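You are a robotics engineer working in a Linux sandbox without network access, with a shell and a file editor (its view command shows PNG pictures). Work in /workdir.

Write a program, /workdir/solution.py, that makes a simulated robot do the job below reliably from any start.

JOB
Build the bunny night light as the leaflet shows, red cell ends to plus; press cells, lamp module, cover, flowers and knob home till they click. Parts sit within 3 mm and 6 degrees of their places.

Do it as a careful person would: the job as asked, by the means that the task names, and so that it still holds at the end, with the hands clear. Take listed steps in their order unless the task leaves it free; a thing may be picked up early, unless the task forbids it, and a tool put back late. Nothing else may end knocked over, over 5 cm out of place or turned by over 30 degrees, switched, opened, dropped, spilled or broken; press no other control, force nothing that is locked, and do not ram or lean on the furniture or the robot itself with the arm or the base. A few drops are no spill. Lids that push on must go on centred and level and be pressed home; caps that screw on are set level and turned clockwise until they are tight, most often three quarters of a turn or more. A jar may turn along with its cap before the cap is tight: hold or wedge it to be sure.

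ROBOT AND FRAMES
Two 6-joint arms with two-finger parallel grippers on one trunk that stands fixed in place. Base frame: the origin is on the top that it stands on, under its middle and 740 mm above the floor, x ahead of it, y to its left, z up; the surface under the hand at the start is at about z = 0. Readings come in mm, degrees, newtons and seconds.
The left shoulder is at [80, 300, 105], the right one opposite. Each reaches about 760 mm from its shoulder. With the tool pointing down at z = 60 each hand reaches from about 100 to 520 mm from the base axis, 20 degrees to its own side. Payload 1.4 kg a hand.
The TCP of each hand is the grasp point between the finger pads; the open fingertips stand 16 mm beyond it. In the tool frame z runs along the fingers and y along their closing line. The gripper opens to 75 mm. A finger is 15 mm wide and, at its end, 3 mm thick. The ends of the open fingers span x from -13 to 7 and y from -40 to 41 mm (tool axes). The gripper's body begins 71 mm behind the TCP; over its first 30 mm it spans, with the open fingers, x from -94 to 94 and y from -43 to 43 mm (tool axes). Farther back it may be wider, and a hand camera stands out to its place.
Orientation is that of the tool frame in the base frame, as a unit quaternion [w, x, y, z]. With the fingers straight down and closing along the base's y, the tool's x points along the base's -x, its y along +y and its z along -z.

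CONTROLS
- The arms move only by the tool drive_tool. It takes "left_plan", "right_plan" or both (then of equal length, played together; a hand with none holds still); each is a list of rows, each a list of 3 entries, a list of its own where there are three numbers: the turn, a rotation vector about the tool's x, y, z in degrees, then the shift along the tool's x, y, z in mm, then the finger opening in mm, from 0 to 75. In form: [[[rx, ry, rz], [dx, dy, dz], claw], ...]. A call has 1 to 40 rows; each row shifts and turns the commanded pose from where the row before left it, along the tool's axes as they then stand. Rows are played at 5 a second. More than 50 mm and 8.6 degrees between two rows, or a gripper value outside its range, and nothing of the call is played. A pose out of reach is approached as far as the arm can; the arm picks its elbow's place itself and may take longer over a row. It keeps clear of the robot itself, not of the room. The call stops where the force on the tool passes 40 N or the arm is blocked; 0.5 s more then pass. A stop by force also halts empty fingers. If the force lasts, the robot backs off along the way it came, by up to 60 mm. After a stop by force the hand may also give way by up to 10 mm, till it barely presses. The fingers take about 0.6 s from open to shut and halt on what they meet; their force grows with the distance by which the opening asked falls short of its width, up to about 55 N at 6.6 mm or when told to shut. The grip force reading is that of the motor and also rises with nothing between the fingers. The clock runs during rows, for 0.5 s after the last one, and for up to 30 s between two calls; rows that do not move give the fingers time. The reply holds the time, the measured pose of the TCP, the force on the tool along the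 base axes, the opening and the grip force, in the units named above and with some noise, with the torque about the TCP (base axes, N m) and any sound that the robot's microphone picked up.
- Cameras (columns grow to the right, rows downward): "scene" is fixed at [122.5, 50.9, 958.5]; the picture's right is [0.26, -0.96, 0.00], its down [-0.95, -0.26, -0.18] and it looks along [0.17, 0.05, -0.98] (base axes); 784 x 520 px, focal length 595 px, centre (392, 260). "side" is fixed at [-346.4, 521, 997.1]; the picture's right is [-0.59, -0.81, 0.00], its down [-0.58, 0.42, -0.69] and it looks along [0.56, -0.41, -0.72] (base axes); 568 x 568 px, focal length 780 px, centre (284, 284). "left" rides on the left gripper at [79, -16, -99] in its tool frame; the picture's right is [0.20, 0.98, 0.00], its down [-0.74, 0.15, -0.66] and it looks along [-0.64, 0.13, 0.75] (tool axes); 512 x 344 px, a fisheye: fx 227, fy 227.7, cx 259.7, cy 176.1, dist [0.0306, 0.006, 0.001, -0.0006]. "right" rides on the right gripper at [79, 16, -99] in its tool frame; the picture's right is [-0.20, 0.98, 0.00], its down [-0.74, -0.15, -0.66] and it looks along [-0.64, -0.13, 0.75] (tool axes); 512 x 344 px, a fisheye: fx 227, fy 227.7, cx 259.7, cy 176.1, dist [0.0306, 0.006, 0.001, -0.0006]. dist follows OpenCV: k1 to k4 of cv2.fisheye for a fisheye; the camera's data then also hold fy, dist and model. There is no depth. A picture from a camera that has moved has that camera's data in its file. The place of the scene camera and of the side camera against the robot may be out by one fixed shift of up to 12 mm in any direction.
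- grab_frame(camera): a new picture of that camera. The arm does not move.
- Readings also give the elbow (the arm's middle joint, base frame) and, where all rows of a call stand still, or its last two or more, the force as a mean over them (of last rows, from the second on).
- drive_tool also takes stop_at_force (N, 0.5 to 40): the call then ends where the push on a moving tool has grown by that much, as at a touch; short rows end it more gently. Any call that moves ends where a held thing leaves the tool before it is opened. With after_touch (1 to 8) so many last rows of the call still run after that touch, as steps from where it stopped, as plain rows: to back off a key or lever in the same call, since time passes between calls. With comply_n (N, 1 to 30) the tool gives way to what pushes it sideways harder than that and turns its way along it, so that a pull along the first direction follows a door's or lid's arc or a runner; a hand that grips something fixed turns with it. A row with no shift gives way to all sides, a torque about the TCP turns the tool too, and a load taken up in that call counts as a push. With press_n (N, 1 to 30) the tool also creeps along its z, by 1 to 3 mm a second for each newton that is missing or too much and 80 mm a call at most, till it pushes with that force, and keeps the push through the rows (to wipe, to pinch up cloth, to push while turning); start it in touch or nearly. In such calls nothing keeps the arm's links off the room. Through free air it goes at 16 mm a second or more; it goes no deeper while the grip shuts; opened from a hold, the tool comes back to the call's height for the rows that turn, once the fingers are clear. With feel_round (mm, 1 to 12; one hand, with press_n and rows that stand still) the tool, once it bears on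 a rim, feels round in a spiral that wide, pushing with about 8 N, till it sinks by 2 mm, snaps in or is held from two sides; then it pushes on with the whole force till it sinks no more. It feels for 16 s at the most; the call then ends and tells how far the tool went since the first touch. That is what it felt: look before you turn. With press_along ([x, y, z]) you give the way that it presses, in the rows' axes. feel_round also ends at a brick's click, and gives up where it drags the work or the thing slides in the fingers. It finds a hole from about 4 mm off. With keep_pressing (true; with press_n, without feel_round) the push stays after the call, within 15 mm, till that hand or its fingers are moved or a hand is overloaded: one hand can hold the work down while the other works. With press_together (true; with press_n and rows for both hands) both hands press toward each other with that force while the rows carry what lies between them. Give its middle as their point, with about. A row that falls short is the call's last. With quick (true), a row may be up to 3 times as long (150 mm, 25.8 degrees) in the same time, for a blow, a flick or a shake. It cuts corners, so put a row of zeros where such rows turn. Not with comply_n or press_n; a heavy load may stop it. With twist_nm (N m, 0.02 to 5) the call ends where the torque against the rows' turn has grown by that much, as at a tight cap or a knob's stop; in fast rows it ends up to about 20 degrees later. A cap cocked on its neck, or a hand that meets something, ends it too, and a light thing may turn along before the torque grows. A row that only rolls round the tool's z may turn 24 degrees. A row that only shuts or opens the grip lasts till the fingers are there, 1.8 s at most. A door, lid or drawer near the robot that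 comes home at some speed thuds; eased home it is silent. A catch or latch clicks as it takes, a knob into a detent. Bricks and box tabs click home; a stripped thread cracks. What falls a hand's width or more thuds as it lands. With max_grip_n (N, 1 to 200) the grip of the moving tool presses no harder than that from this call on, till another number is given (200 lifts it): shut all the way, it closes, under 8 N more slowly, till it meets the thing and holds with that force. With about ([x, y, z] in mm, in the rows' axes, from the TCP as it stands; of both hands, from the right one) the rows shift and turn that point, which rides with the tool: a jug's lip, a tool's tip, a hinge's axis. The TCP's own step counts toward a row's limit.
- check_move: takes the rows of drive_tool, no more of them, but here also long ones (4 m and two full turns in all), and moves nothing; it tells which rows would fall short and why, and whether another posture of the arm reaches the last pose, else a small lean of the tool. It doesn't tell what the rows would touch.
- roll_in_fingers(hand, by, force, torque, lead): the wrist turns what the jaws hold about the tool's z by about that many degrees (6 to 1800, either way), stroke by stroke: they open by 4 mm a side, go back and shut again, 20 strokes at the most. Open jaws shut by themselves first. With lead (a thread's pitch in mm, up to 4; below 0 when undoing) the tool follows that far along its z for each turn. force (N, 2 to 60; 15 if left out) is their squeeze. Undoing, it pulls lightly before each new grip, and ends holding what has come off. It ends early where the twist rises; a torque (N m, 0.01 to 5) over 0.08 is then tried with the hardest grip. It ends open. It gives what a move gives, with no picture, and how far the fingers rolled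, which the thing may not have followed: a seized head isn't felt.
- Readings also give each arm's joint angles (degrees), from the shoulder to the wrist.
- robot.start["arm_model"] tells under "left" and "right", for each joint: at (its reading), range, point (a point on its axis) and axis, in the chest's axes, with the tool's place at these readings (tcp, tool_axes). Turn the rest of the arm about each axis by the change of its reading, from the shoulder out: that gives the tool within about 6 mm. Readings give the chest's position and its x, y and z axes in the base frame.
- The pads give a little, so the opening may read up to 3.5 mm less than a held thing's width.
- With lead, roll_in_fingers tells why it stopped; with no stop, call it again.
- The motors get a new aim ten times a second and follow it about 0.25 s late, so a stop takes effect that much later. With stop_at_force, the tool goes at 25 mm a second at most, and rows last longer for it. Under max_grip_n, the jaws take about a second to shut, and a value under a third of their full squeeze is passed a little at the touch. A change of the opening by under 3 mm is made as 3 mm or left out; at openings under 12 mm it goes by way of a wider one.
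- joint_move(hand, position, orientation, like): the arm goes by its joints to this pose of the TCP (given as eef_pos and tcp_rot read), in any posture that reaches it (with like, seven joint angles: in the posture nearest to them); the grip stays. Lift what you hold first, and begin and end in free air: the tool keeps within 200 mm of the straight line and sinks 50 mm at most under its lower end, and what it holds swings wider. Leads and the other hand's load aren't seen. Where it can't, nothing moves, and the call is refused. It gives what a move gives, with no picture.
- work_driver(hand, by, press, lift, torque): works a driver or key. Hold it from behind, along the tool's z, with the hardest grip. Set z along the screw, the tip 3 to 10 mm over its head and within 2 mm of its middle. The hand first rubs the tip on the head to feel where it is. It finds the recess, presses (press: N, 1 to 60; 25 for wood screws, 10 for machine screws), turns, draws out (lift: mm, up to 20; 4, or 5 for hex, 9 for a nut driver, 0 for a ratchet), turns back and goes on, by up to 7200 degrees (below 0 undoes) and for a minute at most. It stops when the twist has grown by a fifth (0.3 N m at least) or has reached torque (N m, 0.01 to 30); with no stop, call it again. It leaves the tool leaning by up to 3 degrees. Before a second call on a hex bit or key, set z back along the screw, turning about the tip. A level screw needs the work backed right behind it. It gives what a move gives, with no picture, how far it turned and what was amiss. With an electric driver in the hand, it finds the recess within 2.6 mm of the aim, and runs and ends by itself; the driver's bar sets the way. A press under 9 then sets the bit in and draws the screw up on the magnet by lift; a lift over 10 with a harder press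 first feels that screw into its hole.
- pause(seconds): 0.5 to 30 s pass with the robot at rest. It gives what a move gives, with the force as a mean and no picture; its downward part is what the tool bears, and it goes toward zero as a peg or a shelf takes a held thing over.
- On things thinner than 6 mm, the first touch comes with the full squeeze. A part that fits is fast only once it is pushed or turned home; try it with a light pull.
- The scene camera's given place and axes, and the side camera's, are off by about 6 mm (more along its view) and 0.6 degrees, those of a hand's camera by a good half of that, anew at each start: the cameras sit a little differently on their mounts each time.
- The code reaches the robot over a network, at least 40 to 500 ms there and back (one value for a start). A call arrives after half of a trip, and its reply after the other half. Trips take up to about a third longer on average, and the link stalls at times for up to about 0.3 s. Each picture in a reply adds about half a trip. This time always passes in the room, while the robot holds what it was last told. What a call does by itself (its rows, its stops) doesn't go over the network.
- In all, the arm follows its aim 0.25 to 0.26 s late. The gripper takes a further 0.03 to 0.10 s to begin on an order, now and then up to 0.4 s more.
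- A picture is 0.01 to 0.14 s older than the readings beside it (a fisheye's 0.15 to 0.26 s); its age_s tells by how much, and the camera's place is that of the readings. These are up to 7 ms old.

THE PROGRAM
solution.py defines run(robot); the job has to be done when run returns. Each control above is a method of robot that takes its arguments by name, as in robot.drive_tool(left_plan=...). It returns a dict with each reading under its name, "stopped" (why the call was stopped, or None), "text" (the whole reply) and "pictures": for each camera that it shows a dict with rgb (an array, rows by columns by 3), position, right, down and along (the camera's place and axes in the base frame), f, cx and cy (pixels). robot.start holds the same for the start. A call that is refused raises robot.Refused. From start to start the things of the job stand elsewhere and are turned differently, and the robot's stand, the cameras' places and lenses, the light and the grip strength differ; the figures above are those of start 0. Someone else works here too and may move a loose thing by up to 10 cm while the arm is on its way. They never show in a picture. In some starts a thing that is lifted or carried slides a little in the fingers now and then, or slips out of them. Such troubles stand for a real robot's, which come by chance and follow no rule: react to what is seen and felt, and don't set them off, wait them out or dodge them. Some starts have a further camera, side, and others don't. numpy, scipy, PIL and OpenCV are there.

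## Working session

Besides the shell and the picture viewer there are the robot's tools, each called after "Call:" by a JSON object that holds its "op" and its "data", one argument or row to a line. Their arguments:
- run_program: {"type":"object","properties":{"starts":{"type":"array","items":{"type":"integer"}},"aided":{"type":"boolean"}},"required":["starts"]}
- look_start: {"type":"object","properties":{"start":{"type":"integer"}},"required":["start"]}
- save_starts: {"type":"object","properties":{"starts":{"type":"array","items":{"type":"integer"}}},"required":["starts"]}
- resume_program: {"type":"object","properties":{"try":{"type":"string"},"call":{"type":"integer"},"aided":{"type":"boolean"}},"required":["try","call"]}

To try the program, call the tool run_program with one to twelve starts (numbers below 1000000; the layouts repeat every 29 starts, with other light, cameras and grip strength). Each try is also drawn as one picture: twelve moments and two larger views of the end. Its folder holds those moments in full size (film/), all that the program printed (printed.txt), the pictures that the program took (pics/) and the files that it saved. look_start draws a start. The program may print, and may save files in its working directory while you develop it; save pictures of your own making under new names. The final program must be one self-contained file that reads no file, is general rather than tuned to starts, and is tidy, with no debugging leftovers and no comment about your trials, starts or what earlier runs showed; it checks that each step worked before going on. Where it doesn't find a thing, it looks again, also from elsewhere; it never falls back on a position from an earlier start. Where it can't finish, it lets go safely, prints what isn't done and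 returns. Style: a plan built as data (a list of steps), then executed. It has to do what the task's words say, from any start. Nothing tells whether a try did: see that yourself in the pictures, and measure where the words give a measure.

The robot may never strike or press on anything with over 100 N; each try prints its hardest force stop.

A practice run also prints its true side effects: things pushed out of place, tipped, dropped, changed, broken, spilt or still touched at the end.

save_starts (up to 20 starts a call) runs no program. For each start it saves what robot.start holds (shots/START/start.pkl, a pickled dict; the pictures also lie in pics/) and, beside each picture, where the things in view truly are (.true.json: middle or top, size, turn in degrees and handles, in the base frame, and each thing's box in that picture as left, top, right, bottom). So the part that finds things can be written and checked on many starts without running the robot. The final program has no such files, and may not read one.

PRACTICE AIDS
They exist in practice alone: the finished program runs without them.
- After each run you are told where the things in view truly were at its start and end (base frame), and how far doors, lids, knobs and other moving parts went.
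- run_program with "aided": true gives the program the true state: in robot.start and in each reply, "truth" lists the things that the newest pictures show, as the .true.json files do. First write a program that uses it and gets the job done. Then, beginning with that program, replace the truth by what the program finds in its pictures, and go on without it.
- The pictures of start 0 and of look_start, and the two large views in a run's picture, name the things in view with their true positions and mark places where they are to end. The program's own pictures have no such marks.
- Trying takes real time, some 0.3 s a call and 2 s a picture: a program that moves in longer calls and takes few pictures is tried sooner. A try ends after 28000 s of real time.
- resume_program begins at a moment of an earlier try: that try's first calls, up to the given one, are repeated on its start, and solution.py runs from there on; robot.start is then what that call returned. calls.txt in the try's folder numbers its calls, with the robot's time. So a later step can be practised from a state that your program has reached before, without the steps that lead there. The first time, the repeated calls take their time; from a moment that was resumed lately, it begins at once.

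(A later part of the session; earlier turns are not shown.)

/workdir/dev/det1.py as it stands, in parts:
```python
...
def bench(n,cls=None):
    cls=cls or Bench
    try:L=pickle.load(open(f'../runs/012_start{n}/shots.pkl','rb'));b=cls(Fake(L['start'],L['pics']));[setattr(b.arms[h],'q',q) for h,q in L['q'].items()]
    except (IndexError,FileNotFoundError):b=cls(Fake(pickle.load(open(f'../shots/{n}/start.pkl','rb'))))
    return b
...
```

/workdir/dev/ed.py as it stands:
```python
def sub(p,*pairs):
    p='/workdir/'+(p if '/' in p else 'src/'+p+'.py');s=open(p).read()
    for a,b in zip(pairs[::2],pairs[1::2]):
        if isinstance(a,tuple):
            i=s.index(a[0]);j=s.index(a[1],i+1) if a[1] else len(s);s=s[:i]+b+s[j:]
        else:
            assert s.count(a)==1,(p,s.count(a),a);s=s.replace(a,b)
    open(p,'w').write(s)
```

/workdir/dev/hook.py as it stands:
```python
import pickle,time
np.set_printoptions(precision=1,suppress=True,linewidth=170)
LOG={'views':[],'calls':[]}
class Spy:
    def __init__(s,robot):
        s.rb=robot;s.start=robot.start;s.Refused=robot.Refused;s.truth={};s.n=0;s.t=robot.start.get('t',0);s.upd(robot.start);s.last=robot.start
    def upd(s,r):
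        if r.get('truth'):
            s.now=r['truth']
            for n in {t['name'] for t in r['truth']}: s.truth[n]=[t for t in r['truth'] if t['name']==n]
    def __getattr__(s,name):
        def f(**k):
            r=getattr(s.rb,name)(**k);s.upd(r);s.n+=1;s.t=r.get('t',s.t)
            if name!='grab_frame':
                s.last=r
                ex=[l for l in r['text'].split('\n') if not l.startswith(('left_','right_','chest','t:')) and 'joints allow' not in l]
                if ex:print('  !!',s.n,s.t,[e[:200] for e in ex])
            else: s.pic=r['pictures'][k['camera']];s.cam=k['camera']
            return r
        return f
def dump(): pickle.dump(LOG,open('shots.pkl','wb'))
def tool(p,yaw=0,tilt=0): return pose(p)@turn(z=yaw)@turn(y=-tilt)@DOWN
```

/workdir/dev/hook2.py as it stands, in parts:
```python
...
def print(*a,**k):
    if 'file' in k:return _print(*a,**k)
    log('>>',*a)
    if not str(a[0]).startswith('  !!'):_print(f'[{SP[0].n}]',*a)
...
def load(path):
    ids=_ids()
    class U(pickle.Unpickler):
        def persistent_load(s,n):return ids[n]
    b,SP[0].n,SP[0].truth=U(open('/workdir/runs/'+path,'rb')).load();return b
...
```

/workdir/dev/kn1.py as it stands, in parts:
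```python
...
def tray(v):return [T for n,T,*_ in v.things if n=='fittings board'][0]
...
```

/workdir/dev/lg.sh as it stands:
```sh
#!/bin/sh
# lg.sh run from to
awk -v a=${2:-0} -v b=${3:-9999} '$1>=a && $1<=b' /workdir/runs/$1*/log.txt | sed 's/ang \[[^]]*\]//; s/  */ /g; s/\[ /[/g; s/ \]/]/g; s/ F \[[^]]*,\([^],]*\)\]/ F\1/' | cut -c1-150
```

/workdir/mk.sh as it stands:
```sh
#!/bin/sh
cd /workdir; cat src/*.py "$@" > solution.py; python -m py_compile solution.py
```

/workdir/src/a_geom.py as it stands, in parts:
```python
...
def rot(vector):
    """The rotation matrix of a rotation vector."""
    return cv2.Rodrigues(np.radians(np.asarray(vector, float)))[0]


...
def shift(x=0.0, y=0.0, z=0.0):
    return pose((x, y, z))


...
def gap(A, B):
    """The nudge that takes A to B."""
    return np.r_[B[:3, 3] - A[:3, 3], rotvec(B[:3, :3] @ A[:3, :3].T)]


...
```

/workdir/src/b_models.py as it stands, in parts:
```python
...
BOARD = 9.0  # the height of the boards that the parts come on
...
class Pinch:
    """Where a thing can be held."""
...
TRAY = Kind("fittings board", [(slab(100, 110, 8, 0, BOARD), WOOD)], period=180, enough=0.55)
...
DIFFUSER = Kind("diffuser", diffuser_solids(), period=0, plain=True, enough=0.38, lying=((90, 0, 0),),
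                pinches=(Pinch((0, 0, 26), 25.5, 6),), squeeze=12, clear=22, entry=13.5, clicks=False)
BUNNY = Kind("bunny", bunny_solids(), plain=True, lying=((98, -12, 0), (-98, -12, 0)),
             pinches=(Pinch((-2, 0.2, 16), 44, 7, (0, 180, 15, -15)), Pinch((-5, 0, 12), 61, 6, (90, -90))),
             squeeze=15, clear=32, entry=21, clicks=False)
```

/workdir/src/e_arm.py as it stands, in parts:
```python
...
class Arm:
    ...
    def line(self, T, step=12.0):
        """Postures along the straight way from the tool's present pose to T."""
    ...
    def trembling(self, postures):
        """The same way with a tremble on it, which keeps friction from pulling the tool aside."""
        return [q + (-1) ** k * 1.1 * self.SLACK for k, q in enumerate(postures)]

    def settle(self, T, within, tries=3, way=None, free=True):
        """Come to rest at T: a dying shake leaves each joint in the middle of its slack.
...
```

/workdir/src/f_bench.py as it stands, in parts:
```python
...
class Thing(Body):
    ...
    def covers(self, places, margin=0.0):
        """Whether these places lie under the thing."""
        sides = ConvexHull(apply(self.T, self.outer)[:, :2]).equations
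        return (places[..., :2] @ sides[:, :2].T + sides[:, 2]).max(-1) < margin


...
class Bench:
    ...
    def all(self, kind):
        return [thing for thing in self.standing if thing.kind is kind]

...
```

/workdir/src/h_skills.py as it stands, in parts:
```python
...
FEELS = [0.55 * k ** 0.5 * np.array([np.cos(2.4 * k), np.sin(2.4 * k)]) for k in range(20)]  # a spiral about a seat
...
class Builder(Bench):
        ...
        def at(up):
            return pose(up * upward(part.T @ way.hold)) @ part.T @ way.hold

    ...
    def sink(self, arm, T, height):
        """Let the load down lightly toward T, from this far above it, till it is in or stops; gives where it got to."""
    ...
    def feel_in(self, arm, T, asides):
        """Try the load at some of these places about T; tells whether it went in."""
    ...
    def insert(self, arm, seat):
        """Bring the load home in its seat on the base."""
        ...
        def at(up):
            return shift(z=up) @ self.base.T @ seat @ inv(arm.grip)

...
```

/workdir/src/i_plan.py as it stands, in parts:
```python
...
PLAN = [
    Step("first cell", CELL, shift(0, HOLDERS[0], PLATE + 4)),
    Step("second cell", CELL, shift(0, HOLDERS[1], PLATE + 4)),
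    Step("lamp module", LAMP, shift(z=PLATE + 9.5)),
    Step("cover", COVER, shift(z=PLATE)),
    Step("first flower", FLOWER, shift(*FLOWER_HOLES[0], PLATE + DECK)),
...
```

```bash
cd /workdir && grep -n "diffuser" runs/021_start42/log.txt | head; grep -n "diffuser" runs/021_start50/log.txt | head -20; dev/lg.sh 021_start42 250 400 | head -90
```

```text
13:  3    6.9   find diffuser [ 336.1 -293.2   26.5] y-0 t0 TRUE [ 342 -287   27] y-92 t0 seen 0.98
121:172  424.9 PICK right effort 0 tool [ 0. -0. -1.] diffuser [ 342.1 -288.    26.5] y-1 t0 TRUE [ 343 -287   27] y-91 t0
155:262  648.0 >> diffuser: the diffuser would not go home
159:269  663.5 PICK right effort 1 tool [-0.  0. -1.] diffuser [ 296.  -160.    26.5] y7 t0 TRUE [ 296 -159   28] y-82 t8
161:271  669.9   find diffuser [ 295.2 -159.8   28.6] y7 t6 TRUE [ 296 -159   28] y-82 t8 seen 0.79
164:275  677.0   find diffuser [ 295.3 -161.4   29.9] y4 t10 TRUE [ 296 -159   28] y-82 t8 seen 0.77
175:295  719.4 DONE diffuser [306.7 -14.2  63.6] y-4 t0 TRUE [307 -13  64] y-95 t0 | base [306.7 -14.2  29.1] y-94 t0 TRUE [308 -13  29] y-94 t0
13:  3    6.8   find diffuser [372.4 -93.3  26.5] y3 t0 TRUE [385 -97  27] y-81 t0 seen 0.89
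128:192  446.1 PICK right effort 20 tool [ 0.3 -0.1 -0.9] diffuser [382.5 -98.1  26.5] y2 t0 TRUE [384 -97  27] y-82 t0
177:308  740.9 >> diffuser: the diffuser would not go home
181:315  757.5 PICK right effort 21 tool [-0.   0.3 -0.9] diffuser [ 267.  -287.9   17.5] y-38 t0 TRUE [ 261 -278   18] y-134 t0
183:317  766.7   find diffuser [ 259.  -279.1   17.3] y-37 t3 TRUE [ 261 -278   18] y-134 t0 seen 1.00
184:317  766.7 >> diffuser: the diffuser is not where it was
185:319  769.5 PICK right effort 25 tool [ 0.  -0.3 -1. ] diffuser [ 259.  -279.1   17.3] y-37 t3 TRUE [ 261 -278   18] y-134 t0
188:324  782.7   find diffuser [ 258.8 -282.3   17.5] y-38 t0 TRUE [ 261 -278   18] y-134 t0 seen 0.97
240:447 1099.8 >> diffuser: the diffuser would not go home
244:454 1114.8 PICK left effort 7 tool [ 0.  0. -1.] diffuser [330.1  17.4  26.5] y99 t0 TRUE [329  15  27] y7 t0
257:475 1160.2 DONE diffuser [301.4 150.2  63.5] y89 t0 TRUE [302 151  64] y-4 t0 | base [301.4 150.2  29. ] y-91 t0 TRUE [302 150  29] y-91 t0
250 615.9 rest 0.0 off [0.7 -3.3 13.5] F 2.7 w 25.3
253 624.0 rest 0.1 off [2.5 1.1 13.6] F 1.7 w 25.3
255 629.7 rest 0.3 off [-2.1 -0.6 13.9] F 3.5 w 25.3
258 637.9 rest -0.5 off [2.6 -3.3 13.4] F 1.5 w 25.3
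261 646.3 rest -0.0 off [1.5 1.4 13.5] F 1.3 w 25.3
262 648.0 >> diffuser: the diffuser would not go home
263 649.5 SET DOWN [296. -160. 9.] 0.0
265 654.4 look#47 r j [-0.3 0.2 -0.2] fitt76 mat100 base69 | held 0.90/41 ERR [0.3 0.1 -0.4] y0 t0/1
267 660.6 rest 1.3 off [-10. -146.7 -35.8] F 4.1 w 25.3
269 663.5 PICK right effort 1 tool [-0. 0. -1.] diffuser [296. -160. 26.5] y7 t0 TRUE [296 -159 28] y-82 t8
271 669.9 look#48 r j [0.1 -0.4 0.4] fitt100 mat100 base73 diff61 
271 669.9 find diffuser [295.2 -159.8 28.6] y7 t6 TRUE [296 -159 28] y-82 t8 seen 0.79
273 673.4 look#49 r j [-0.2 -0.6 0.] fitt100 mat100 base67 diff84 
275 677.0 look#50 r j [0. 0.3 -0.1] fitt100 mat100 base68 diff58 
275 677.0 find diffuser [295.3 -161.4 29.9] y4 t10 TRUE [296 -159 28] y-82 t8 seen 0.77
277 681.4 picked w 25.3 grip err [2.8 1.6 -1.5 -3.4 3.2 3.8]
277 681.4 INSERT base [306.5 -14. 29.1] y-94 t0 TRUE [308 -13 29] y-94 t0
279 685.8 look#51 r j [-0.2 0. -0.5] mat100 base83 | held 0.95/44 ERR [-1.7 0.2 2.1] y0 t6/4 GRIP [-2.2 -1.6 0.3 3.3 -6.1 0.3]
283 694.4 look#52 r j [-0.3 1.1 -0.4] mat99 base88 | held 0.93/43 ERR [-1.8 0.6 1.7] y0 t0/4
287 702.7 look#53 r j [0.2 0.1 0.1] mat100 base87 | held 1.00/48 ERR [-1.3 0.6 2.] y0 t0/4
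289 708.8 rest -5.3 off [-0.7 0. 8.2] F -1.0 w 25.3
290 711.6 rest -3.7 off [-0.8 -0.3 2.5] F 2.5 w 25.3
291 714.1 rest 1.7 off [-0.7 -0.2 2.2] F 3.1 w 25.3
292 716.6 rest 2.2 off [-1. -0. 2.2] F 3.8 w 25.3
295 719.4 look#54 r j [1.2 -0.3 -0.5] mat100 base82 diff86 
295 719.4 DONE diffuser [306.7 -14.2 63.6] y-4 t0 TRUE [307 -13 64] y-95 t0 | base [306.7 -14.2 29.1] y-94 t0 TRUE [308 -13 29] y-94 t0
295 719.4 PICK left effort 60 tool [0.3 -0.6 -0.7] bunny [265.8 350.8 20.3] y9 t98 TRUE [268 351 19] y17 t97
299 747.3 look#55 l j [-0.3 0.7 0.3] mat98 base87 bunn83 
301 750.5 look#56 l j [0.2 0.3 -0.5] mat97 base85 bunn83 
303 754.2 look#57 l j [0.4 0.4 0.6] mat100 base89 bunn84 
305 757.9 picked w 63.1 grip err [1.5 0. -0. 0.1 0.4 -0.3]
305 757.9 SET DOWN [310.5 206. 17.] 24.000000000000004
307 764.9 look#58 l j [0.3 -0.5 -1.5] mat100 | held 0.80/141 ERR [0.2 -0.1 -0.7] y-0 t25/25
309 771.0 rest -0.6 off [5. 218.4 -29.6] F 1.4 w 63.1
312 776.1 PICK left effort 10 tool [0.2 0.1 -1.] bunny [301.2 202. 47.5] y12 t0 TRUE [306 204 47] y-10 t0
314 784.0 look#59 l j [-1.2 -1. 1.3] mat88 base78 bunn29 
314 784.0 find bunny [305.8 204. 47.5] y-10 t0 TRUE [306 204 47] y-10 t0 seen 0.69
314 784.0 >> bunny: the bunny is not where it was
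316 787.2 PICK left effort 16 tool [0.2 0. -1.] bunny [305.8 204. 47.5] y-10 t0 TRUE [306 204 47] y-10 t0
318 790.9 look#60 l j [0.1 0.4 0.3] mat99 base81 bunn82 
320 795.2 look#61 l j [-0.2 0.1 0.1] mat100 base97 bunn69 
322 800.2 picked w 42.2 grip err [0.3 -0. -0.3 0. 0. 0.]
322 800.2 INSERT base [307.3 -14.5 29.1] y-94 t0 TRUE [308 -13 29] y-94 t0
324 806.6 look#62 l j [0.8 0.9 -1.8] fitt92 mat100 base84 | held 0.87/116 ERR [-0.3 0.4 -0.6] y0 t1/1
328 815.0 look#63 l j [-0.9 -0.7 -0.3] fitt94 mat100 base80 | held 0.86/117 ERR [-0.3 -0.6 0.4] y-0 t0/0
332 823.4 look#64 l j [0.1 -0.2 0.1] fitt100 mat100 base82 | held 0.88/116 ERR [0.6 0.1 0.] y-0 t0/0
334 830.1 rest -5.8 off [-1.1 1.5 15.2] F -0.8 w 42.2
335 832.8 rest -6.3 off [-0.7 1.9 6.8] F -0.5 w 42.2
336 835.5 rest -4.6 off [-1.5 1.2 0.2] F -0.3 w 42.2
337 838.0 rest 0.3 off [-1.4 1.2 0.3] F 3.1 w 42.2
340 842.1 look#65 l j [-0.2 -0.5 -0.6] fitt100 mat100 base91 bunn87 
340 842.1 DONE bunny [307.8 -5. 98.1] y-94 t0 TRUE [308 -1 98] y-94 t0 | base [307.4 -14.8 29.1] y-94 t0 TRUE [308 -13 29] y-94 t0
341 850.4 >> The night light is built.
341 850.4 cpu 48.595181772
```

```bash
cd /workdir && dev/lg.sh 021_start42 172 250; dev/lg.sh 021_start50 192 250;  dev/lg.sh 021_start50 454 480
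```

```text
172 424.9 DONE knob [268.9 -59.3 55.5] y-34 t0 TRUE [270 -59 56] y-125 t0 | base [306.4 -13.9 29.] y-94 t0 TRUE [308 -13 29] y-94 t0
172 424.9 PICK right effort 0 tool [0. -0. -1.] diffuser [342.1 -288. 26.5] y-1 t0 TRUE [343 -287 27] y-91 t0
174 430.1 look#37 r j [-0.1 -0.5 1.5] fitt100 base70 diff95 
176 433.6 look#38 r j [0.3 0.3 -0.3] fitt100 base66 diff88 
178 437.8 picked w 25.3 grip err [0.2 -0.1 -0.6 0.2 0. 0.2]
178 437.8 INSERT base [306.3 -13.8 29.] y-94 t0 TRUE [308 -13 29] y-94 t0
180 443.2 look#39 r j [-0.7 0.9 -1.2] fitt100 mat99 base87 | held 0.98/44 ERR [-0.5 -0.4 0.8] y0 t0/0
182 446.4 look#40 r j [0. -0.2 -0.1] fitt98 mat100 base87 | held 0.98/43 ERR [0. -0.3 -0.1] y0 t0/0
185 455.1 rest -0.6 off [-0.2 -0.3 12.9] F 3.1 w 25.3
188 463.2 rest -1.2 off [0. -0.2 12.3] F 1.9 w 25.3
191 471.3 rest 0.4 off [0.5 -2. 13.9] F 1.5 w 25.3
194 479.6 rest -0.3 off [1.7 0.3 13.6] F 1.5 w 25.3
196 485.2 rest -0.1 off [0.4 -1.6 13.5] F 2.7 w 25.3
201 494.6 look#41 r j [-0.1 0.1 -0.4] fitt99 mat100 base87 | held 0.98/44 ERR [-0.5 -0.8 -0.5] y0 t0/3
203 497.9 look#42 r j [-0.1 0.1 -0.1] fitt100 mat100 base90 | held 1.00/43 ERR [-0.9 -0.6 -0.3] y0 t0/3
206 506.7 rest -0.4 off [1.3 -1.8 13.1] F 2.4 w 25.3
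208 512.3 rest -0.0 off [0.6 0.2 13.5] F 2.5 w 25.3
211 520.6 rest 0.3 off [-0.6 -2.9 13.8] F 1.7 w 25.3
214 528.7 rest -0.5 off [2.5 -0.7 13.3] F 1.8 w 25.3
217 536.9 rest -1.3 off [-0.4 0.1 12.2] F 2.0 w 25.3
222 546.3 look#43 r j [-0.3 0.5 -0.2] fitt100 mat99 base87 | held 0.98/44 ERR [-0.1 -0.2 -0.9] y0 t0/3
226 554.7 look#44 r j [0.3 -0.9 -0.2] fitt100 mat100 base85 | held 1.00/43 ERR [-0.7 0. 0.] y0 t0/3
230 563.0 look#45 r j [-0.2 0.7 -0.1] fitt100 mat100 base86 | held 1.00/42 ERR [-1. -0.7 -0.3] y0 t0/3
232 569.3 rest -0.6 off [1.2 -2.7 12.9] F 1.3 w 25.3
234 575.0 rest -0.4 off [2.6 -0.1 13.1] F 2.9 w 25.3
236 580.8 rest -0.1 off [-0.5 -2.5 13.4] F 3.2 w 25.3
239 588.9 rest -0.5 off [2.9 -1.8 13.] F 1.7 w 25.3
242 597.2 rest -1.9 off [-0.6 1.1 11.6] F -0.3 w 25.3
243 599.7 rest 1.6 off [-0.2 0.7 11.2] F 4.0 w 25.3
248 609.6 look#46 r j [-0.2 0.5 -0.4] fitt100 mat99 base87 | held 0.98/41 ERR [0.3 -0.6 0.3] y0 t3/4 GRIP [-1.8 -0.2 -0.8 0.1 -2.7 0.]
250 615.9 rest 0.0 off [0.7 -3.3 13.5] F 2.7 w 25.3
192 446.1 DONE knob [265.7 102.2 55.5] y-1 t0 TRUE [267 103 56] y-79 t0 | base [300.9 149.5 29.1] y-91 t0 TRUE [302 150 29] y-91 t0
192 446.1 PICK right effort 20 tool [0.3 -0.1 -0.9] diffuser [382.5 -98.1 26.5] y2 t0 TRUE [384 -97 27] y-82 t0
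194 451.2 look#43 r j [-1.6 0.8 1.6] fitt100 diff77 
196 454.0 look#44 r j [0.1 -0.4 0.4] fitt100 diff89 
198 457.1 look#45 r j [-0.1 0.1 -0.2] fitt100 diff57 
200 460.8 picked w 25.2 grip err [0.1 -0. 0.8 -0. -0.1 -0.2]
200 460.8 INSERT base [301.1 149.4 29.1] y-91 t0 TRUE [302 150 29] y-91 t0
202 466.3 look#46 r j [-1.8 3.5 -1.] fitt68 mat92 base83 bunn27 | held 1.00/45 ERR [-0.8 -0.3 0.1] y0 t0/1
206 474.0 look#47 r j [-0.2 -3.1 -1.2] fitt100 mat77 base78 bunn38 | held 0.98/47 ERR [0.1 -0.4 -1.4] y0 t0/5
209 479.4 look#48 r j [-1.5 2.5 -0.3] fitt58 mat91 base81 bunn28 | held 0.96/46 ERR [0.1 0. -0.3] y0 t0/4
213 487.1 look#49 r j [-0.5 -0.3 -0.1] fitt99 mat87 base82 bunn31 | held 0.96/46 ERR [0.5 -0.4 -0.3] y0 t1/3
216 496.7 rest -1.2 off [-1.3 -3.4 12.2] F 5.2 w 24.8
219 505.4 rest -1.6 off [-1.4 -1. 11.9] F 2.8 w 24.8
220 508.7 rest 1.9 off [-0.9 -1.2 11.8] F 2.2 w 24.8
222 515.1 rest -2.4 off [-1.3 -2.8 11.1] F 0.0 w 24.8
223 518.4 rest 2.2 off [-1.9 -2.4 11.3] F 4.2 w 24.8
226 527.4 rest -2.6 off [-2. -1.1 10.9] F 2.7 w 24.8
227 530.8 rest 2.1 off [-1. -1.3 11.] F 0.8 w 24.8
230 539.9 rest -2.4 off [-1.8 -1.8 11.1] F 1.0 w 24.8
231 543.2 rest 1.6 off [-2.1 -1.9 10.7] F 1.2 w 24.8
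236 552.6 look#50 r j [0.4 -0.1 4.1] fitt90 mat89 base83 bunn28 | held 1.00/46 ERR [3. 0.3 2.8] y0 t0/4
240 560.2 look#51 r j [-1.2 -0.4 -5.] fitt89 mat76 base77 bunn31 | held 0.93/44 ERR [0.5 0.2 -1.2] y0 t0/5 GRIP [-1.6 -0.1 -0.6 0.1 -0.2 -0.1]
244 568.1 look#52 r j [-2.5 -0.1 -7.6] fitt93 mat67 base82 bunn24 | held 0.95/44 ERR [-5.2 -1.1 -7.4] y0 t0/4
247 577.1 rest -5.7 off [0.1 -2.6 7.7] F 1.5 w 24.8
248 580.5 rest 1.3 off [0.3 -2.4 7.1] F 4.6 w 24.8
250 586.8 rest 1.0 off [-1.5 -0. 8.1] F 2.4 w 24.8
454 1114.8 PICK left effort 7 tool [0. 0. -1.] diffuser [330.1 17.4 26.5] y99 t0 TRUE [329 15 27] y7 t0
457 1128.8 look#77 l j [1.4 0.5 -0.6] fitt100 mat96 base75 diff98 
459 1131.7 look#78 l j [-0.1 -0.2 0.2] fitt100 mat97 base74 diff98 
461 1134.7 look#79 l j [-0.1 -0.9 -0.4] fitt98 mat100 base68 diff57 
463 1138.4 picked w 25.2 grip err [-1.9 0. 0.2 -0. -0.3 -0.8]
463 1138.4 INSERT base [301.3 150.2 29.] y-91 t0 TRUE [302 150 29] y-91 t0
465 1142.3 look#80 l j [-0.5 -0.2 0.7] fitt100 mat92 base81 bunn20 | held 0.86/43 ERR [0.3 0.2 0.5] y0 t0/0
467 1145.2 look#81 l j [0.2 0. -0.] fitt99 mat85 base78 bunn16 | held 0.98/41 ERR [0.8 0.6 0.8] y0 t0/0
469 1150.8 rest -4.2 off [0.2 0.4 9.3] F -1.4 w 25.2
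470 1153.2 rest -4.1 off [0.9 0.6 3.2] F 0.8 w 25.2
471 1155.5 rest -0.7 off [1.3 0.6 0.4] F 1.4 w 25.2
472 1157.9 rest 0.3 off [1.3 0.7 0.3] F 1.5 w 25.2
475 1160.2 look#82 l j [0.6 -0.4 -1.2] fitt100 mat88 base80 bunn21 diff100 
475 1160.2 DONE diffuser [301.4 150.2 63.5] y89 t0 TRUE [302 151 64] y-4 t0 | base [301.4 150.2 29.] y-91 t0 TRUE [302 150 29] y-91 t0
475 1160.2 PICK left effort 10 tool [-0.1 0.1 -1.] bunny [215. 297.2 47.1] y-13 t10 TRUE [211 298 45] y154 t16
477 1164.7 look#83 l j [1. 0.6 -0.1] fitt98 mat93 base78 bunn26 
477 1164.7 find bunny [219.4 295.1 44.8] y-16 t10 TRUE [211 298 45] y154 t16 seen 0.51
477 1164.7 >> bunny: the bunny is not where it was
479 1167.6 PICK left effort 19 tool [-0.1 0.1 -1.] bunny [219.4 295.1 44.8] y-16 t10 TRUE [211 298 45] y154 t16
```

```bash
cd /workdir && grep -n "feel_round\|press_n" dev/*.py | cut -c1-220; grep -l "feel_round" runs/*/calls.txt; grep -h -i "felt\|feel" runs/*/printed.txt runs/*/log.txt | cut -c1-260 | head -20
```

```text
dev/e1.py:54:        a.play([a.aim]*10,press_n=20,press_along=(a.T[:3,:3].T@[0,0,-1]).tolist());print('press_n',gap(P,a.T),a.r['right_force'],a.r['right_moment'],a.r['text'][-300:])
dev/e4.py:76:            aim=a.aim;a.note(b.robot.drive_tool(**{a.side+'_plan':[[[0,0,0],[0,0,0],0]]*3},press_n=25,feel_round=4,press_along=(a.T[:3,:3].T@DN).tolist()));look(b,a,'felt',say=False);rel('felt')
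    felt est [-5.2 -2.2  6.8] ang [-0.2  0.3  0.7] F [-0.5, 0.0, 6.9] | true [310.0, -3.0, 47.0] 1 [24.0, 70.0] base [309.0, 2.0] -96.0
    felt est [-2.2 -1.8  6.8] ang [ 0.4 -0.1 -0.4] F [-1.9, -0.7, 7.0] | true [310.0, 0.0, 47.0] 1 [24.0, 70.0] base [309.0, 2.0] -96.0
    felt est [-0.7 -0.8  1.7] ang [-0.7  0.7  0.4] F [-1.8, 0.2, 8.3] | true [310.0, 2.0, 42.0] 2 [19.0, 65.0] base [309.0, 2.0] -96.0
    felt est [ 4.4  1.2 26.9] ang [ 1.5 -1.9 -0.6] F [0.0, 0.0, 9.7] | true [307.0, -12.0, 58.0] 4 [30.0, 87.0] base [338.0, 7.0] -99.0
    felt est [ 9.6  4.5 23.5] ang [ 0.7 -1.7 -0.2] F [1.3, -1.4, 10.3] | true [310.0, -10.0, 59.0] 3 [31.0, 87.0] base [338.0, 7.0] -99.0
    felt est [-6.1  1.3 27. ] ang [-2.5  2.4 -0.1] F [-2.3, 1.8, 9.1] | true [290.0, -33.0, 82.0] 4 [72.0, 91.0] base [338.0, 7.0] -99.0
    felt est [-8.6  0.6 25.8] ang [0.3 3.5 0.9] F [-2.8, -1.0, 7.8] | true [288.0, -34.0, 80.0] 3 [71.0, 90.0] base [338.0, 7.0] -99.0
    felt est [-8.  -5.3 18.3] ang [1.5 0.2 0.5] F [-0.7, 0.4, 1.2] | true [287.0, -40.0, 73.0] 7 [63.0, 83.0] base [338.0, 7.0] -99.0
```

```bash
cd /workdir/dev && cat > /tmp/p.py <<'EOF'
from ed import sub
sub('h_skills',
 ("FEELS = [", "PRESSES = "), "",
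 "class Builder(Bench):", '''class Search:
    """Where to try next for a seat: at its likeliest place, given those at which the load has come down in vain."""
    PLACES = np.mgrid[-4:4.1:0.2, -4:4.1:0.2].reshape(2, -1).T

    def __init__(self):
        self.odds, self.bias = self.near((0, 0), 1.3), np.zeros(2)

    def near(self, place, reach):
        return np.exp(-0.5 * ((self.PLACES - place) ** 2).sum(1) / reach ** 2)

    @property
    def aim(self):
        return self.PLACES[self.odds.argmax()] - self.bias

    def missed(self, place):
        self.bias = np.clip(self.bias + 0.35 * (place - self.aim - self.bias), -2.5, 2.5)
        self.odds = self.odds * (1 - 0.75 * self.near(place, 0.5))


class Builder(Bench):''',
 ("    def feel_in(", "    def insert("), '''    def feel_in(self, arm, T, search):
        """Try the load at some places about T; tells whether it went in."""
        kind = arm.load.kind
        height, caught = kind.entry, False  # caught: it has stopped part of the way in, and is rocked to all sides
        for count in itertools.count(1):
            place = shift(*rot((0, 0, 137.5 * count))[0] * count ** 0.5 if caught else search.aim) @ T
            above = shift(z=height + (2 if caught else 3)) @ place
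            arm.settle(above, 0.6, 2, arm.trembling(arm.line(above, 3)), free=not caught)
            height = self.sink(arm, place, height)
            if not caught and height > kind.entry - 3:
                search.missed(gap(T, arm.T)[:2])
            caught = height < kind.entry - 3
            if height < kind.sunk or count >= (15 if caught else 5):
                return height < kind.sunk
            height = height if caught else max(height, kind.entry)

''',
 "kind, asides = arm.load.kind, itertools.cycle(FEELS)", "kind, search = arm.load.kind, Search()",
 "itertools.islice(asides, 5)", "search",
 "elif not self.feel_in(arm, at(0), FEELS):", "elif not any(self.feel_in(arm, at(0), search) for search in [Search()] * 3):",
)
sub('g_ways',
 "            if level <= BOARD and relief", "            if any(tray.covers(under).any() for tray in self.bench.all(TRAY)):  # it is full of holes\n                continue\n            if level <= BOARD and relief",
 "on the table or on a board.", "on the table or on the cover's board.")
EOF
PYTHONPATH=. python /tmp/p.py; cat > e10.py <<'EOF'
PLAN[:]=[PLAN[i] for i in (2,3,8,9)]
DIFFUSER.squeeze=BUNNY.squeeze=200
DIFFUSER.pinches=(Pinch((0,0,24),25.5,7),)
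EOF
cd ..; ./mk.sh dev/hook.py dev/hook2.py dev/e10.py; python - <<'EOF'
import json
for t in json.load(open('/workdir/shots/0/pics/000_scene.true.json')) if isinstance(json.load(open('/workdir/shots/0/pics/000_scene.true.json')),list) else json.load(open('/workdir/shots/0/pics/000_scene.true.json')).get('things'):
    if 'diff' in t['name'] or 'bunny' in t['name']: print(t)
EOF
```

```text
{'name': 'yellow diffuser', 'centre': [384.0, -213.0, 27.0], 'size': [26.0, 26.0, 35.0], 'yaw': -85.0, 'tilt': 0, 'foot_top_z': [9.0, 44.0], 'box': [586, 243, 609, 263]}
{'name': 'hollow bunny shade', 'centre': [217.0, 200.0, 47.0], 'size': [75.0, 45.0, 77.0], 'yaw': -71.0, 'tilt': 0, 'foot_top_z': [9.0, 86.0], 'box': [292, 271, 342, 302]}
```

Call:
{"op": "run_program", "data": {
  "starts": [40,79],
  "aided": true
}}

```text
start 40: the program ran to its end; ended at 324 s after 117 calls; force stops 0; side effects: none; picture: runs/022_start40/film.png
truly, at the start (base frame, mm): night light base middle [245.0, 104.0, 29.0], turned -92.0 degrees; yellow diffuser middle [287.0, -162.0, 27.0], turned -92.0 degrees; hollow bunny shade middle [157.0, 248.0, 44.0], turned 174.0 degrees; battery cell middle [213.0, -57.0, 16.0], turned -94.0 degrees; battery cell middle [258.0, -59.0, 16.0], turned -94.0 degrees; lamp module middle [222.0, -152.0, 25.0], turned -94.0 degrees; green lamp cover middle [380.0, 413.0, 30.0], turned -1.0 degrees; wooden dimmer knob middle [308.0, -98.0, 18.0], turned -94.0 degrees; pink flower peg middle [366.0, -61.0, 16.0], turned -94.0 degrees; pink flower peg middle [363.0, -116.0, 16.0], turned -94.0 degrees; pink flower peg middle [359.0, -171.0, 16.0], turned -94.0 degrees; night light cover board middle [313.0, 319.0, 5.0], turned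 -98.0 degrees; night light fittings board middle [285.0, -116.0, 6.0], turned -94.0 degrees; night light leaflet middle [567.0, 113.0, 133.0], turned -94.0 degrees
truly, at the end (base frame, mm): night light base middle [245.0, 103.0, 29.0], turned -92.0 degrees; yellow diffuser middle [245.0, 103.0, 64.0], turned -122.0 degrees; hollow bunny shade middle [244.0, 112.0, 98.0], turned -93.0 degrees; battery cell middle [213.0, -57.0, 16.0], turned -94.0 degrees; battery cell middle [258.0, -60.0, 16.0], turned -94.0 degrees; lamp module middle [246.0, 103.0, 39.0], turned -92.0 degrees; green lamp cover middle [245.0, 103.0, 37.0], turned -92.0 degrees; wooden dimmer knob middle [308.0, -98.0, 18.0], turned -94.0 degrees; pink flower peg middle [366.0, -61.0, 16.0], turned -94.0 degrees; pink flower peg middle [363.0, -116.0, 16.0], turned -94.0 degrees; pink flower peg middle [359.0, -171.0, 16.0], turned -94.0 degrees; night light cover board middle [313.0, 319.0, 5.0], turned -98.0 degrees; night light fittings board middle [285.0, -116.0, 6.0], turned -94.0 degrees
[5] lamp module: the lamp module is not where it was
[83] bunny: neither arm can bring the bunny to its place
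[117] The night light is built.

start 79: the program ran to its end; ended at 658 s after 219 calls; force stops 0; side effects: none; picture: runs/022_start79/film.png
truly, at the start (base frame, mm): night light base middle [302.0, 151.0, 29.0], turned -91.0 degrees; yellow diffuser middle [385.0, -97.0, 27.0], turned -81.0 degrees; hollow bunny shade middle [211.0, 298.0, 45.0], turned 154.0 degrees; battery cell middle [294.0, -7.0, 16.0], turned -83.0 degrees; battery cell middle [339.0, -2.0, 16.0], turned -83.0 degrees; lamp module middle [320.0, -100.0, 25.0], turned -83.0 degrees; green lamp cover middle [357.0, 488.0, 31.0], turned -109.0 degrees; wooden dimmer knob middle [395.0, -31.0, 18.0], turned -83.0 degrees; pink flower peg middle [446.0, 16.0, 16.0], turned -83.0 degrees; pink flower peg middle [452.0, -39.0, 16.0], turned -83.0 degrees; pink flower peg middle [458.0, -94.0, 16.0], turned -83.0 degrees; night light cover board middle [335.0, 380.0, 5.0], turned -83.0 degrees; night light leaflet middle [618.0, 252.0, 133.0], turned -86.0 degrees; night light fittings board middle [375.0, -53.0, 6.0], turned -83.0 degrees
truly, at the end (base frame, mm): night light base middle [302.0, 151.0, 29.0], turned -91.0 degrees; yellow diffuser middle [302.0, 151.0, 64.0], turned 164.0 degrees; hollow bunny shade middle [211.0, 298.0, 45.0], turned 154.0 degrees; battery cell middle [294.0, -7.0, 16.0], turned -83.0 degrees; battery cell middle [339.0, -2.0, 16.0], turned -83.0 degrees; lamp module middle [302.0, 151.0, 39.0], turned -92.0 degrees; green lamp cover middle [302.0, 151.0, 37.0], turned -91.0 degrees; wooden dimmer knob middle [394.0, -31.0, 18.0], turned -83.0 degrees; pink flower peg middle [446.0, 16.0, 16.0], turned -83.0 degrees;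 pink flower peg middle [452.0, -39.0, 16.0], turned -83.0 degrees; pink flower peg middle [458.0, -94.0, 16.0], turned -83.0 degrees; night light cover board middle [335.0, 380.0, 5.0], turned -83.0 degrees
[5] lamp module: the lamp module is not where it was
[136] diffuser: the diffuser would not go home
[138] diffuser: the diffuser slipped out of the fingers
[155] diffuser: the right arm fell short (out of reach)
[200] bunny: neither arm can bring the bunny to its place
[205] bunny: neither arm can bring the bunny to its place
[208] bunny: neither arm can bring the bunny to its place
[212] bunny: neither arm can bring the bunny to its place
[215] bunny: neither arm can bring the bunny to its place
[219] bunny: neither arm can bring the bunny to its place
[219] Not done: bunny
```

```bash
cd /workdir && dev/lg.sh 022_start40 50 120
```

```text
 51 142.5 >> !! 51 142.5 ['heard: snap']
 51 142.5 press True off [1.7 -0.5 -0.9] F 18.0 w 38.4
 52 145.5 rest 0.1 off [0.7 -0.8 0.1] F 0.7 w 38.4
 54 148.3 DONE cover [245.1 103.3 37.] y-92 t0 TRUE [246 104 37] y-92 t0 | base [245.1 103.4 29.] y-92 t0 TRUE [246 104 29] y-92 t0
 54 148.3 PICK right effort 8 tool [0. -0. -1.] diffuser [286.8 -162.8 26.5] y-3 t0 TRUE [287 -162 27] y-92 t0
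 57 159.0 look#13 r j [0.1 -0.3 1.5] fitt100 cell86 flow83 flow82 flow86 diff98 knob77 
 59 162.8 look#14 r j [0.8 -0.1 -0.2] fitt100 cell87 flow82 flow64 flow83 diff89 knob69 
 61 166.6 picked w 24.2 grip err [0.4 -0. -0.3 0.1 -0.2 0.2]
 61 166.6 INSERT base [245.1 103.5 29.] y-92 t0 TRUE [246 104 29] y-92 t0
 63 171.8 look#15 r j [-0.1 0.6 -1.6] fitt98 mat100 base94 cell92 | held 1.00/40 ERR [0.2 -0.4 0.3] y0 t0/0
 67 180.3 look#16 r j [-0.4 0.3 -0.3] fitt99 mat100 base93 cell88 | held 1.00/41 ERR [-0.1 -0.6 0.7] y0 t0/0
 69 183.8 look#17 r j [-0.7 0.1 -0.1] fitt99 mat100 base97 cell95 cell83 | held 1.00/40 ERR [-0. -0.7 0.6] y0 t0/0
 72 193.2 rest 0.0 off [0.2 -2. 13.5] F 1.0 w 24.2
 75 201.9 rest -0.0 off [0.5 -1.2 13.5] F 1.8 w 24.2
 78 210.5 rest -5.9 off [-0.4 -0.8 7.6] F 0.3 w 24.2
 79 213.7 rest -4.9 off [-0.2 -1.6 0.7] F -0.4 w 24.2
 80 216.9 rest 0.7 off [0.2 -1.1 0.7] F 1.2 w 24.2
 83 219.6 look#18 r j [-0.8 0.8 -0.4] fitt95 mat100 base90 cell85 diff100 
 83 219.6 DONE diffuser [245.3 103.2 63.5] y-32 t0 TRUE [245 103 64] y-121 t0 | base [245.3 103.3 29.] y-92 t0 TRUE [246 104 29] y-92 t0
 83 219.6 >> bunny: neither arm can bring the bunny to its place
 87 241.6 scene#19 fitt100 mat94 base90 cell98 cell96 flow94 flow87 flow88 knob93
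 87 241.6 find bunny [156.5 247. 48.] y174 t10 TRUE [157 248 44] y174 t11 seen 0.89
 87 241.6 PICK left effort 52 tool [-0.5 0. -0.9] bunny [156.5 247. 48.] y174 t10 TRUE [157 248 44] y174 t11
 89 249.4 look#20 l j [1.4 0.8 -0.3] fitt99 mat100 base78 cell83 cell83 flow71 flow76 flow67 knob94 bunn85 
 91 254.1 look#21 l j [1.1 -0.3 -0.7] mat97 base76 bunn72 
 93 257.6 picked w 42.7 grip err [-1.5 -0.1 0. 0.3 -0.1 0.3]
 93 257.6 INSERT base [245.2 103.1 29.] y-92 t0 TRUE [245 103 29] y-92 t0
 95 265.7 look#22 l j [-1.2 1. -0.1] fitt100 base94 cell86 cell84 flow87 | held 0.75/55 ERR [-0.7 0.8 1.1] y-1 t1/1
 98 271.7 look#23 l j [0.6 0.4 -0.2] fitt100 base96 cell88 cell90 flow74 | held 0.79/53 ERR [-0.3 0.6 0.6] y-1 t0/1
100 278.4 rest -6.9 off [-1.4 4.1 13.9] F -0.4 w 42.7
101 281.2 rest -4.1 off [0.9 1.6 7.9] F 0.1 w 42.7
102 283.7 rest 0.9 off [0.8 0. 6.9] F 1.7 w 42.7
104 289.3 rest -0.2 off [0.7 0. 6.8] F 0.7 w 42.7
106 294.8 rest -1.3 off [2.2 -1.3 5.5] F 0.2 w 42.7
108 300.5 rest 1.1 off [1. -0.3 6.5] F 0.9 w 42.7
110 306.0 rest -0.0 off [1.2 1. 6.5] F 1.5 w 42.7
112 311.8 rest -5.0 off [-1. 0.2 1.3] F 0.3 w 42.7
113 314.3 rest 0.8 off [0.4 -0.4 0.9] F 3.4 w 42.7
116 318.4 look#24 l j [-0.4 0.3 0.1] fitt99 base92 cell95 cell92 flow80 knob85 bunn80 
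116 318.4 DONE bunny [245.3 112.8 98.] y-92 t0 TRUE [244 112 98] y-93 t0 | base [245.4 103.1 29.] y-92 t0 TRUE [245 103 29] y-92 t0
117 323.7 >> The night light is built.
117 323.7 cpu 41.462325981
```

```bash
cd /workdir && dev/lg.sh 022_start79 40 220 | grep -v "scene#\|side#" | cut -c1-135 | head -120
```

```text
 40 116.3 look#10 l j [0.9 0.2 -0.2] fitt100 mat99 base98 cell93 cell100 knob81 | held 0.90/470 ERR [-0.1 -0.2 0.4] y-1 t0/0
 43 123.0 look#11 l j [-0.1 0.3 -0.1] fitt100 mat100 base92 cell96 cell100 knob81 | held 0.89/470 ERR [0.5 -0.5 0.7] y-1 t0/0
 46 135.5 rest -3.7 off [-1. 0.3 3.3] F -1.6 w 39.1
 48 140.3 >> !! 48 140.3 ['heard: snap']
 48 140.3 press True off [0.2 -0.8 -0.8] F 18.9 w 39.1
 49 143.5 rest -0.1 off [0.4 0.2 -0.1] F 0.7 w 39.1
 51 146.5 DONE cover [303.9 150.3 36.9] y-90 t0 TRUE [302 151 37] y-91 t0 | base [303.9 150.3 28.9] y-90 t0 TRUE [302 151 29] y-91 t0
 51 146.5 PICK left effort 33 tool [0.3 -0.4 -0.9] diffuser [389.3 -97.9 26.5] y1 t0 TRUE [385 -97 27] y-81 t0
 53 153.1 look#12 l j [0.2 1.9 -1.4] fitt100 flow79 flow78 flow80 diff69 knob91 
 55 157.3 look#13 l j [-0.1 0. 0.] fitt100 cell100 flow78 flow73 flow78 diff63 knob93 
 55 157.3 find diffuser [388.6 -97. 26.5] y4 t0 TRUE [385 -97 27] y-81 t0 seen 0.74
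 57 161.0 picked w 24.8 grip err [1. -0. 2.6 -1.2 0.2 -2.2]
 57 161.0 INSERT base [304. 150. 28.9] y-90 t0 TRUE [302 151 29] y-91 t0
 59 167.9 look#14 l j [-0.9 -2.1 0.4] fitt100 mat97 base84 bunn64 | held 0.98/47 ERR [2. 0.2 -1.5] y0 t0/1 GRIP [-3.1 0.4 2.8 -0.1 -1.1
 63 177.2 look#15 l j [0.3 0.4 -0.3] fitt100 mat91 base82 bunn70 | held 1.00/48 ERR [1.3 0.1 -1.] y0 t0/1
 66 186.7 rest -0.1 off [-0.4 0.2 13.4] F 1.7 w 24.8
 69 195.3 rest -0.2 off [-0.7 0.4 13.3] F 1.4 w 24.8
 71 201.1 rest -0.5 off [0.9 -0.8 13.] F 3.9 w 24.8
 74 209.8 rest -0.5 off [0.3 1. 13.] F 3.3 w 24.8
 77 218.3 rest -0.3 off [-0.2 -0.9 13.2] F 1.7 w 24.8
 81 225.9 look#16 l j [0.1 -0.8 -0.] fitt100 mat92 base80 bunn63 | held 1.00/47 ERR [1.5 -0.4 -2.] y0 t0/2
 84 235.5 rest -0.3 off [-0.2 -1.9 13.2] F 2.3 w 24.8
 86 241.4 rest -0.3 off [-1.2 -1. 13.2] F 1.9 w 24.8
 89 249.9 rest -0.5 off [0.7 -0. 13.] F 0.2 w 24.8
 92 258.4 rest -0.4 off [-0.8 0.1 13.1] F 2.4 w 24.8
 95 267.1 rest -0.2 off [-0.9 1.7 13.3] F 2.4 w 24.8
100 277.4 look#17 l j [0. -0.1 0.] fitt100 mat94 base80 bunn68 | held 1.00/44 ERR [1.2 0. -1.4] y0 t0/2
103 283.9 look#18 l j [-0.2 -0. 0.1] fitt100 mat94 base78 bunn69 | held 1.00/44 ERR [1.9 0.2 -1.9] y0 t0/1
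106 293.5 rest -1.3 off [-0.3 2.3 12.2] F 1.6 w 24.8
109 302.1 rest -0.4 off [1.9 -0.1 13.1] F 1.8 w 24.6
112 310.7 rest -0.3 off [-1.5 0.9 13.2] F 2.8 w 24.6
115 319.3 rest -0.4 off [0. 0.7 13.1] F 1.4 w 24.6
117 325.2 rest -0.2 off [0.3 0.3 13.2] F 1.5 w 24.4
121 332.8 look#19 l j [0.1 -0.2 -0.2] fitt100 mat88 base83 bunn62 | held 1.00/48 ERR [1.8 -0. -1.9] y0 t0/1
123 339.7 rest -0.2 off [-0.6 1.1 13.3] F 2.6 w 24.4
126 348.4 rest -0.5 off [-1.9 -0.5 13.] F 3.9 w 24.4
129 357.0 rest -1.4 off [0.5 1.6 12.1] F 2.2 w 24.4
132 365.6 rest -0.7 off [1.6 0.5 12.8] F 1.1 w 24.4
135 374.3 rest -0.5 off [1.1 -0.7 13.] F 2.1 w 24.4
136 376.2 >> diffuser: the diffuser would not go home
137 377.9 SET DOWN [195.3 -273.9 0.] 1.4787793334710982e-06
138 386.1 >> !! 138 386.1 ['stopped in row 34 (left hand): the held thing left the tool; the commanded pose is now the measured one']
138 386.1 >> diffuser: the diffuser slipped out of the fingers
142 398.1 find diffuser [273. -421.7 13.1] y-153 t90 TRUE [266 -419 13] y-153 t90 seen 1.00
142 398.1 PICK right effort 57 tool [0.3 -0.6 -0.7] diffuser [273. -421.7 13.1] y-153 t90 TRUE [266 -419 13] y-153 t90
145 411.7 look#21 r j [2.8 -2.8 3.9] diff95 
147 415.3 look#22 r j [-0.3 0.7 -0.3] diff86 
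149 419.3 look#23 r j [-0.1 0.1 0.4] diff84 
151 423.6 picked w 24.6 grip err [-0.7 0. 1.1 0.1 -0.4 -0.2]
151 423.6 SET DOWN [176.3 175.9 5.3] 24.000000000000004
154 436.7 look#24 r j [1. -3.3 -5.7] fitt100 mat76 base74 bunn36 | held 0.68/34 ERR [0.1 -1.1 1.4] y0 t25/25
155 438.9 >> !! 155 438.9 ["right hand out of reach, approached as far as the arm can: row 2 (row 2: the arm would meet the robot's bod
155 438.9 >> diffuser: the right arm fell short (out of reach)
156 440.6 INSERT base [302.4 150.7 29.] y-91 t0 TRUE [302 151 29] y-91 t0
159 447.6 look#25 r j [-1.8 1.2 -0.3] fitt100 mat100 base99 cell86 cell88 flow83 flow77 flow77 knob71 | held 0.86/36 ERR [-0.5 -0.6 0.1
163 456.8 look#26 r j [0. 0.1 0.1] fitt100 mat100 base89 cell94 cell88 flow80 flow85 flow80 knob69 | held 0.94/35 ERR [-0.6 -0.7 0.5] y
166 467.1 rest -0.5 off [-1.5 -1.2 13.] F 1.8 w 24.4
169 476.6 rest -0.4 off [-0.9 -1.3 13.1] F 1.0 w 24.4
172 486.0 rest -0.7 off [0.4 0.2 12.8] F 2.5 w 24.4
175 495.4 rest -0.3 off [-0.4 -0.9 13.2] F 1.3 w 24.4
178 504.9 rest -0.3 off [-0.1 1.2 13.2] F 2.3 w 24.4
183 515.8 look#27 r j [0.4 -0.4 -0.3] fitt100 mat100 base91 cell94 cell90 flow81 flow89 flow87 knob69 | held 0.86/37 ERR [-0.4 -0.3 -0.
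186 522.4 look#28 r j [0.4 -0.1 -0.] fitt100 mat100 base94 cell94 cell82 flow79 flow88 flow77 knob69 | held 0.84/38 ERR [-0.7 -0.2 -0.]
189 532.9 rest -0.3 off [-2.3 0.8 13.2] F 1.5 w 24.4
192 542.4 rest 0.5 off [-0.9 0.3 13.9] F 1.5 w 24.4
195 551.7 rest -5.8 off [0.8 -1.5 8.] F -0.9 w 24.4
196 555.0 rest -5.6 off [0.7 -1.8 0.5] F -0.5 w 24.4
197 558.4 rest 0.6 off [0.7 -1.5 0.6] F 1.7 w 24.4
200 561.9 look#29 r j [-0.9 0.6 -0.7] fitt100 mat100 base86 cell94 cell92 flow87 flow84 flow84 knob72 diff89 
200 561.9 DONE diffuser [302.5 150.3 63.4] y89 t0 TRUE [302 151 64] y164 t0 | base [302.5 150.3 28.9] y-91 t0 TRUE [302 151 29] y-91 t0
200 561.9 >> bunny: neither arm can bring the bunny to its place
205 587.6 find bunny [209.5 298.8 44.] y155 t19 TRUE [211 298 45] y154 t16 seen 0.87
205 587.6 >> bunny: neither arm can bring the bunny to its place
208 604.4 find bunny [209.2 298.8 44.8] y154 t19 TRUE [211 298 45] y154 t16 seen 0.91
208 604.4 >> bunny: neither arm can bring the bunny to its place
212 623.2 find bunny [210.2 298.1 44.] y155 t17 TRUE [211 298 45] y154 t16 seen 0.80
212 623.2 >> bunny: neither arm can bring the bunny to its place
215 639.5 find bunny [209.7 298.9 43.9] y155 t18 TRUE [211 298 45] y154 t16 seen 0.85
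215 639.5 >> bunny: neither arm can bring the bunny to its place
219 657.4 find bunny [209.6 298.8 43.9] y155 t18 TRUE [211 298 45] y154 t16 seen 0.85
219 657.4 >> bunny: neither arm can bring the bunny to its place
219 657.4 >> Not done: bunny
219 657.4 cpu 110.721594217
```

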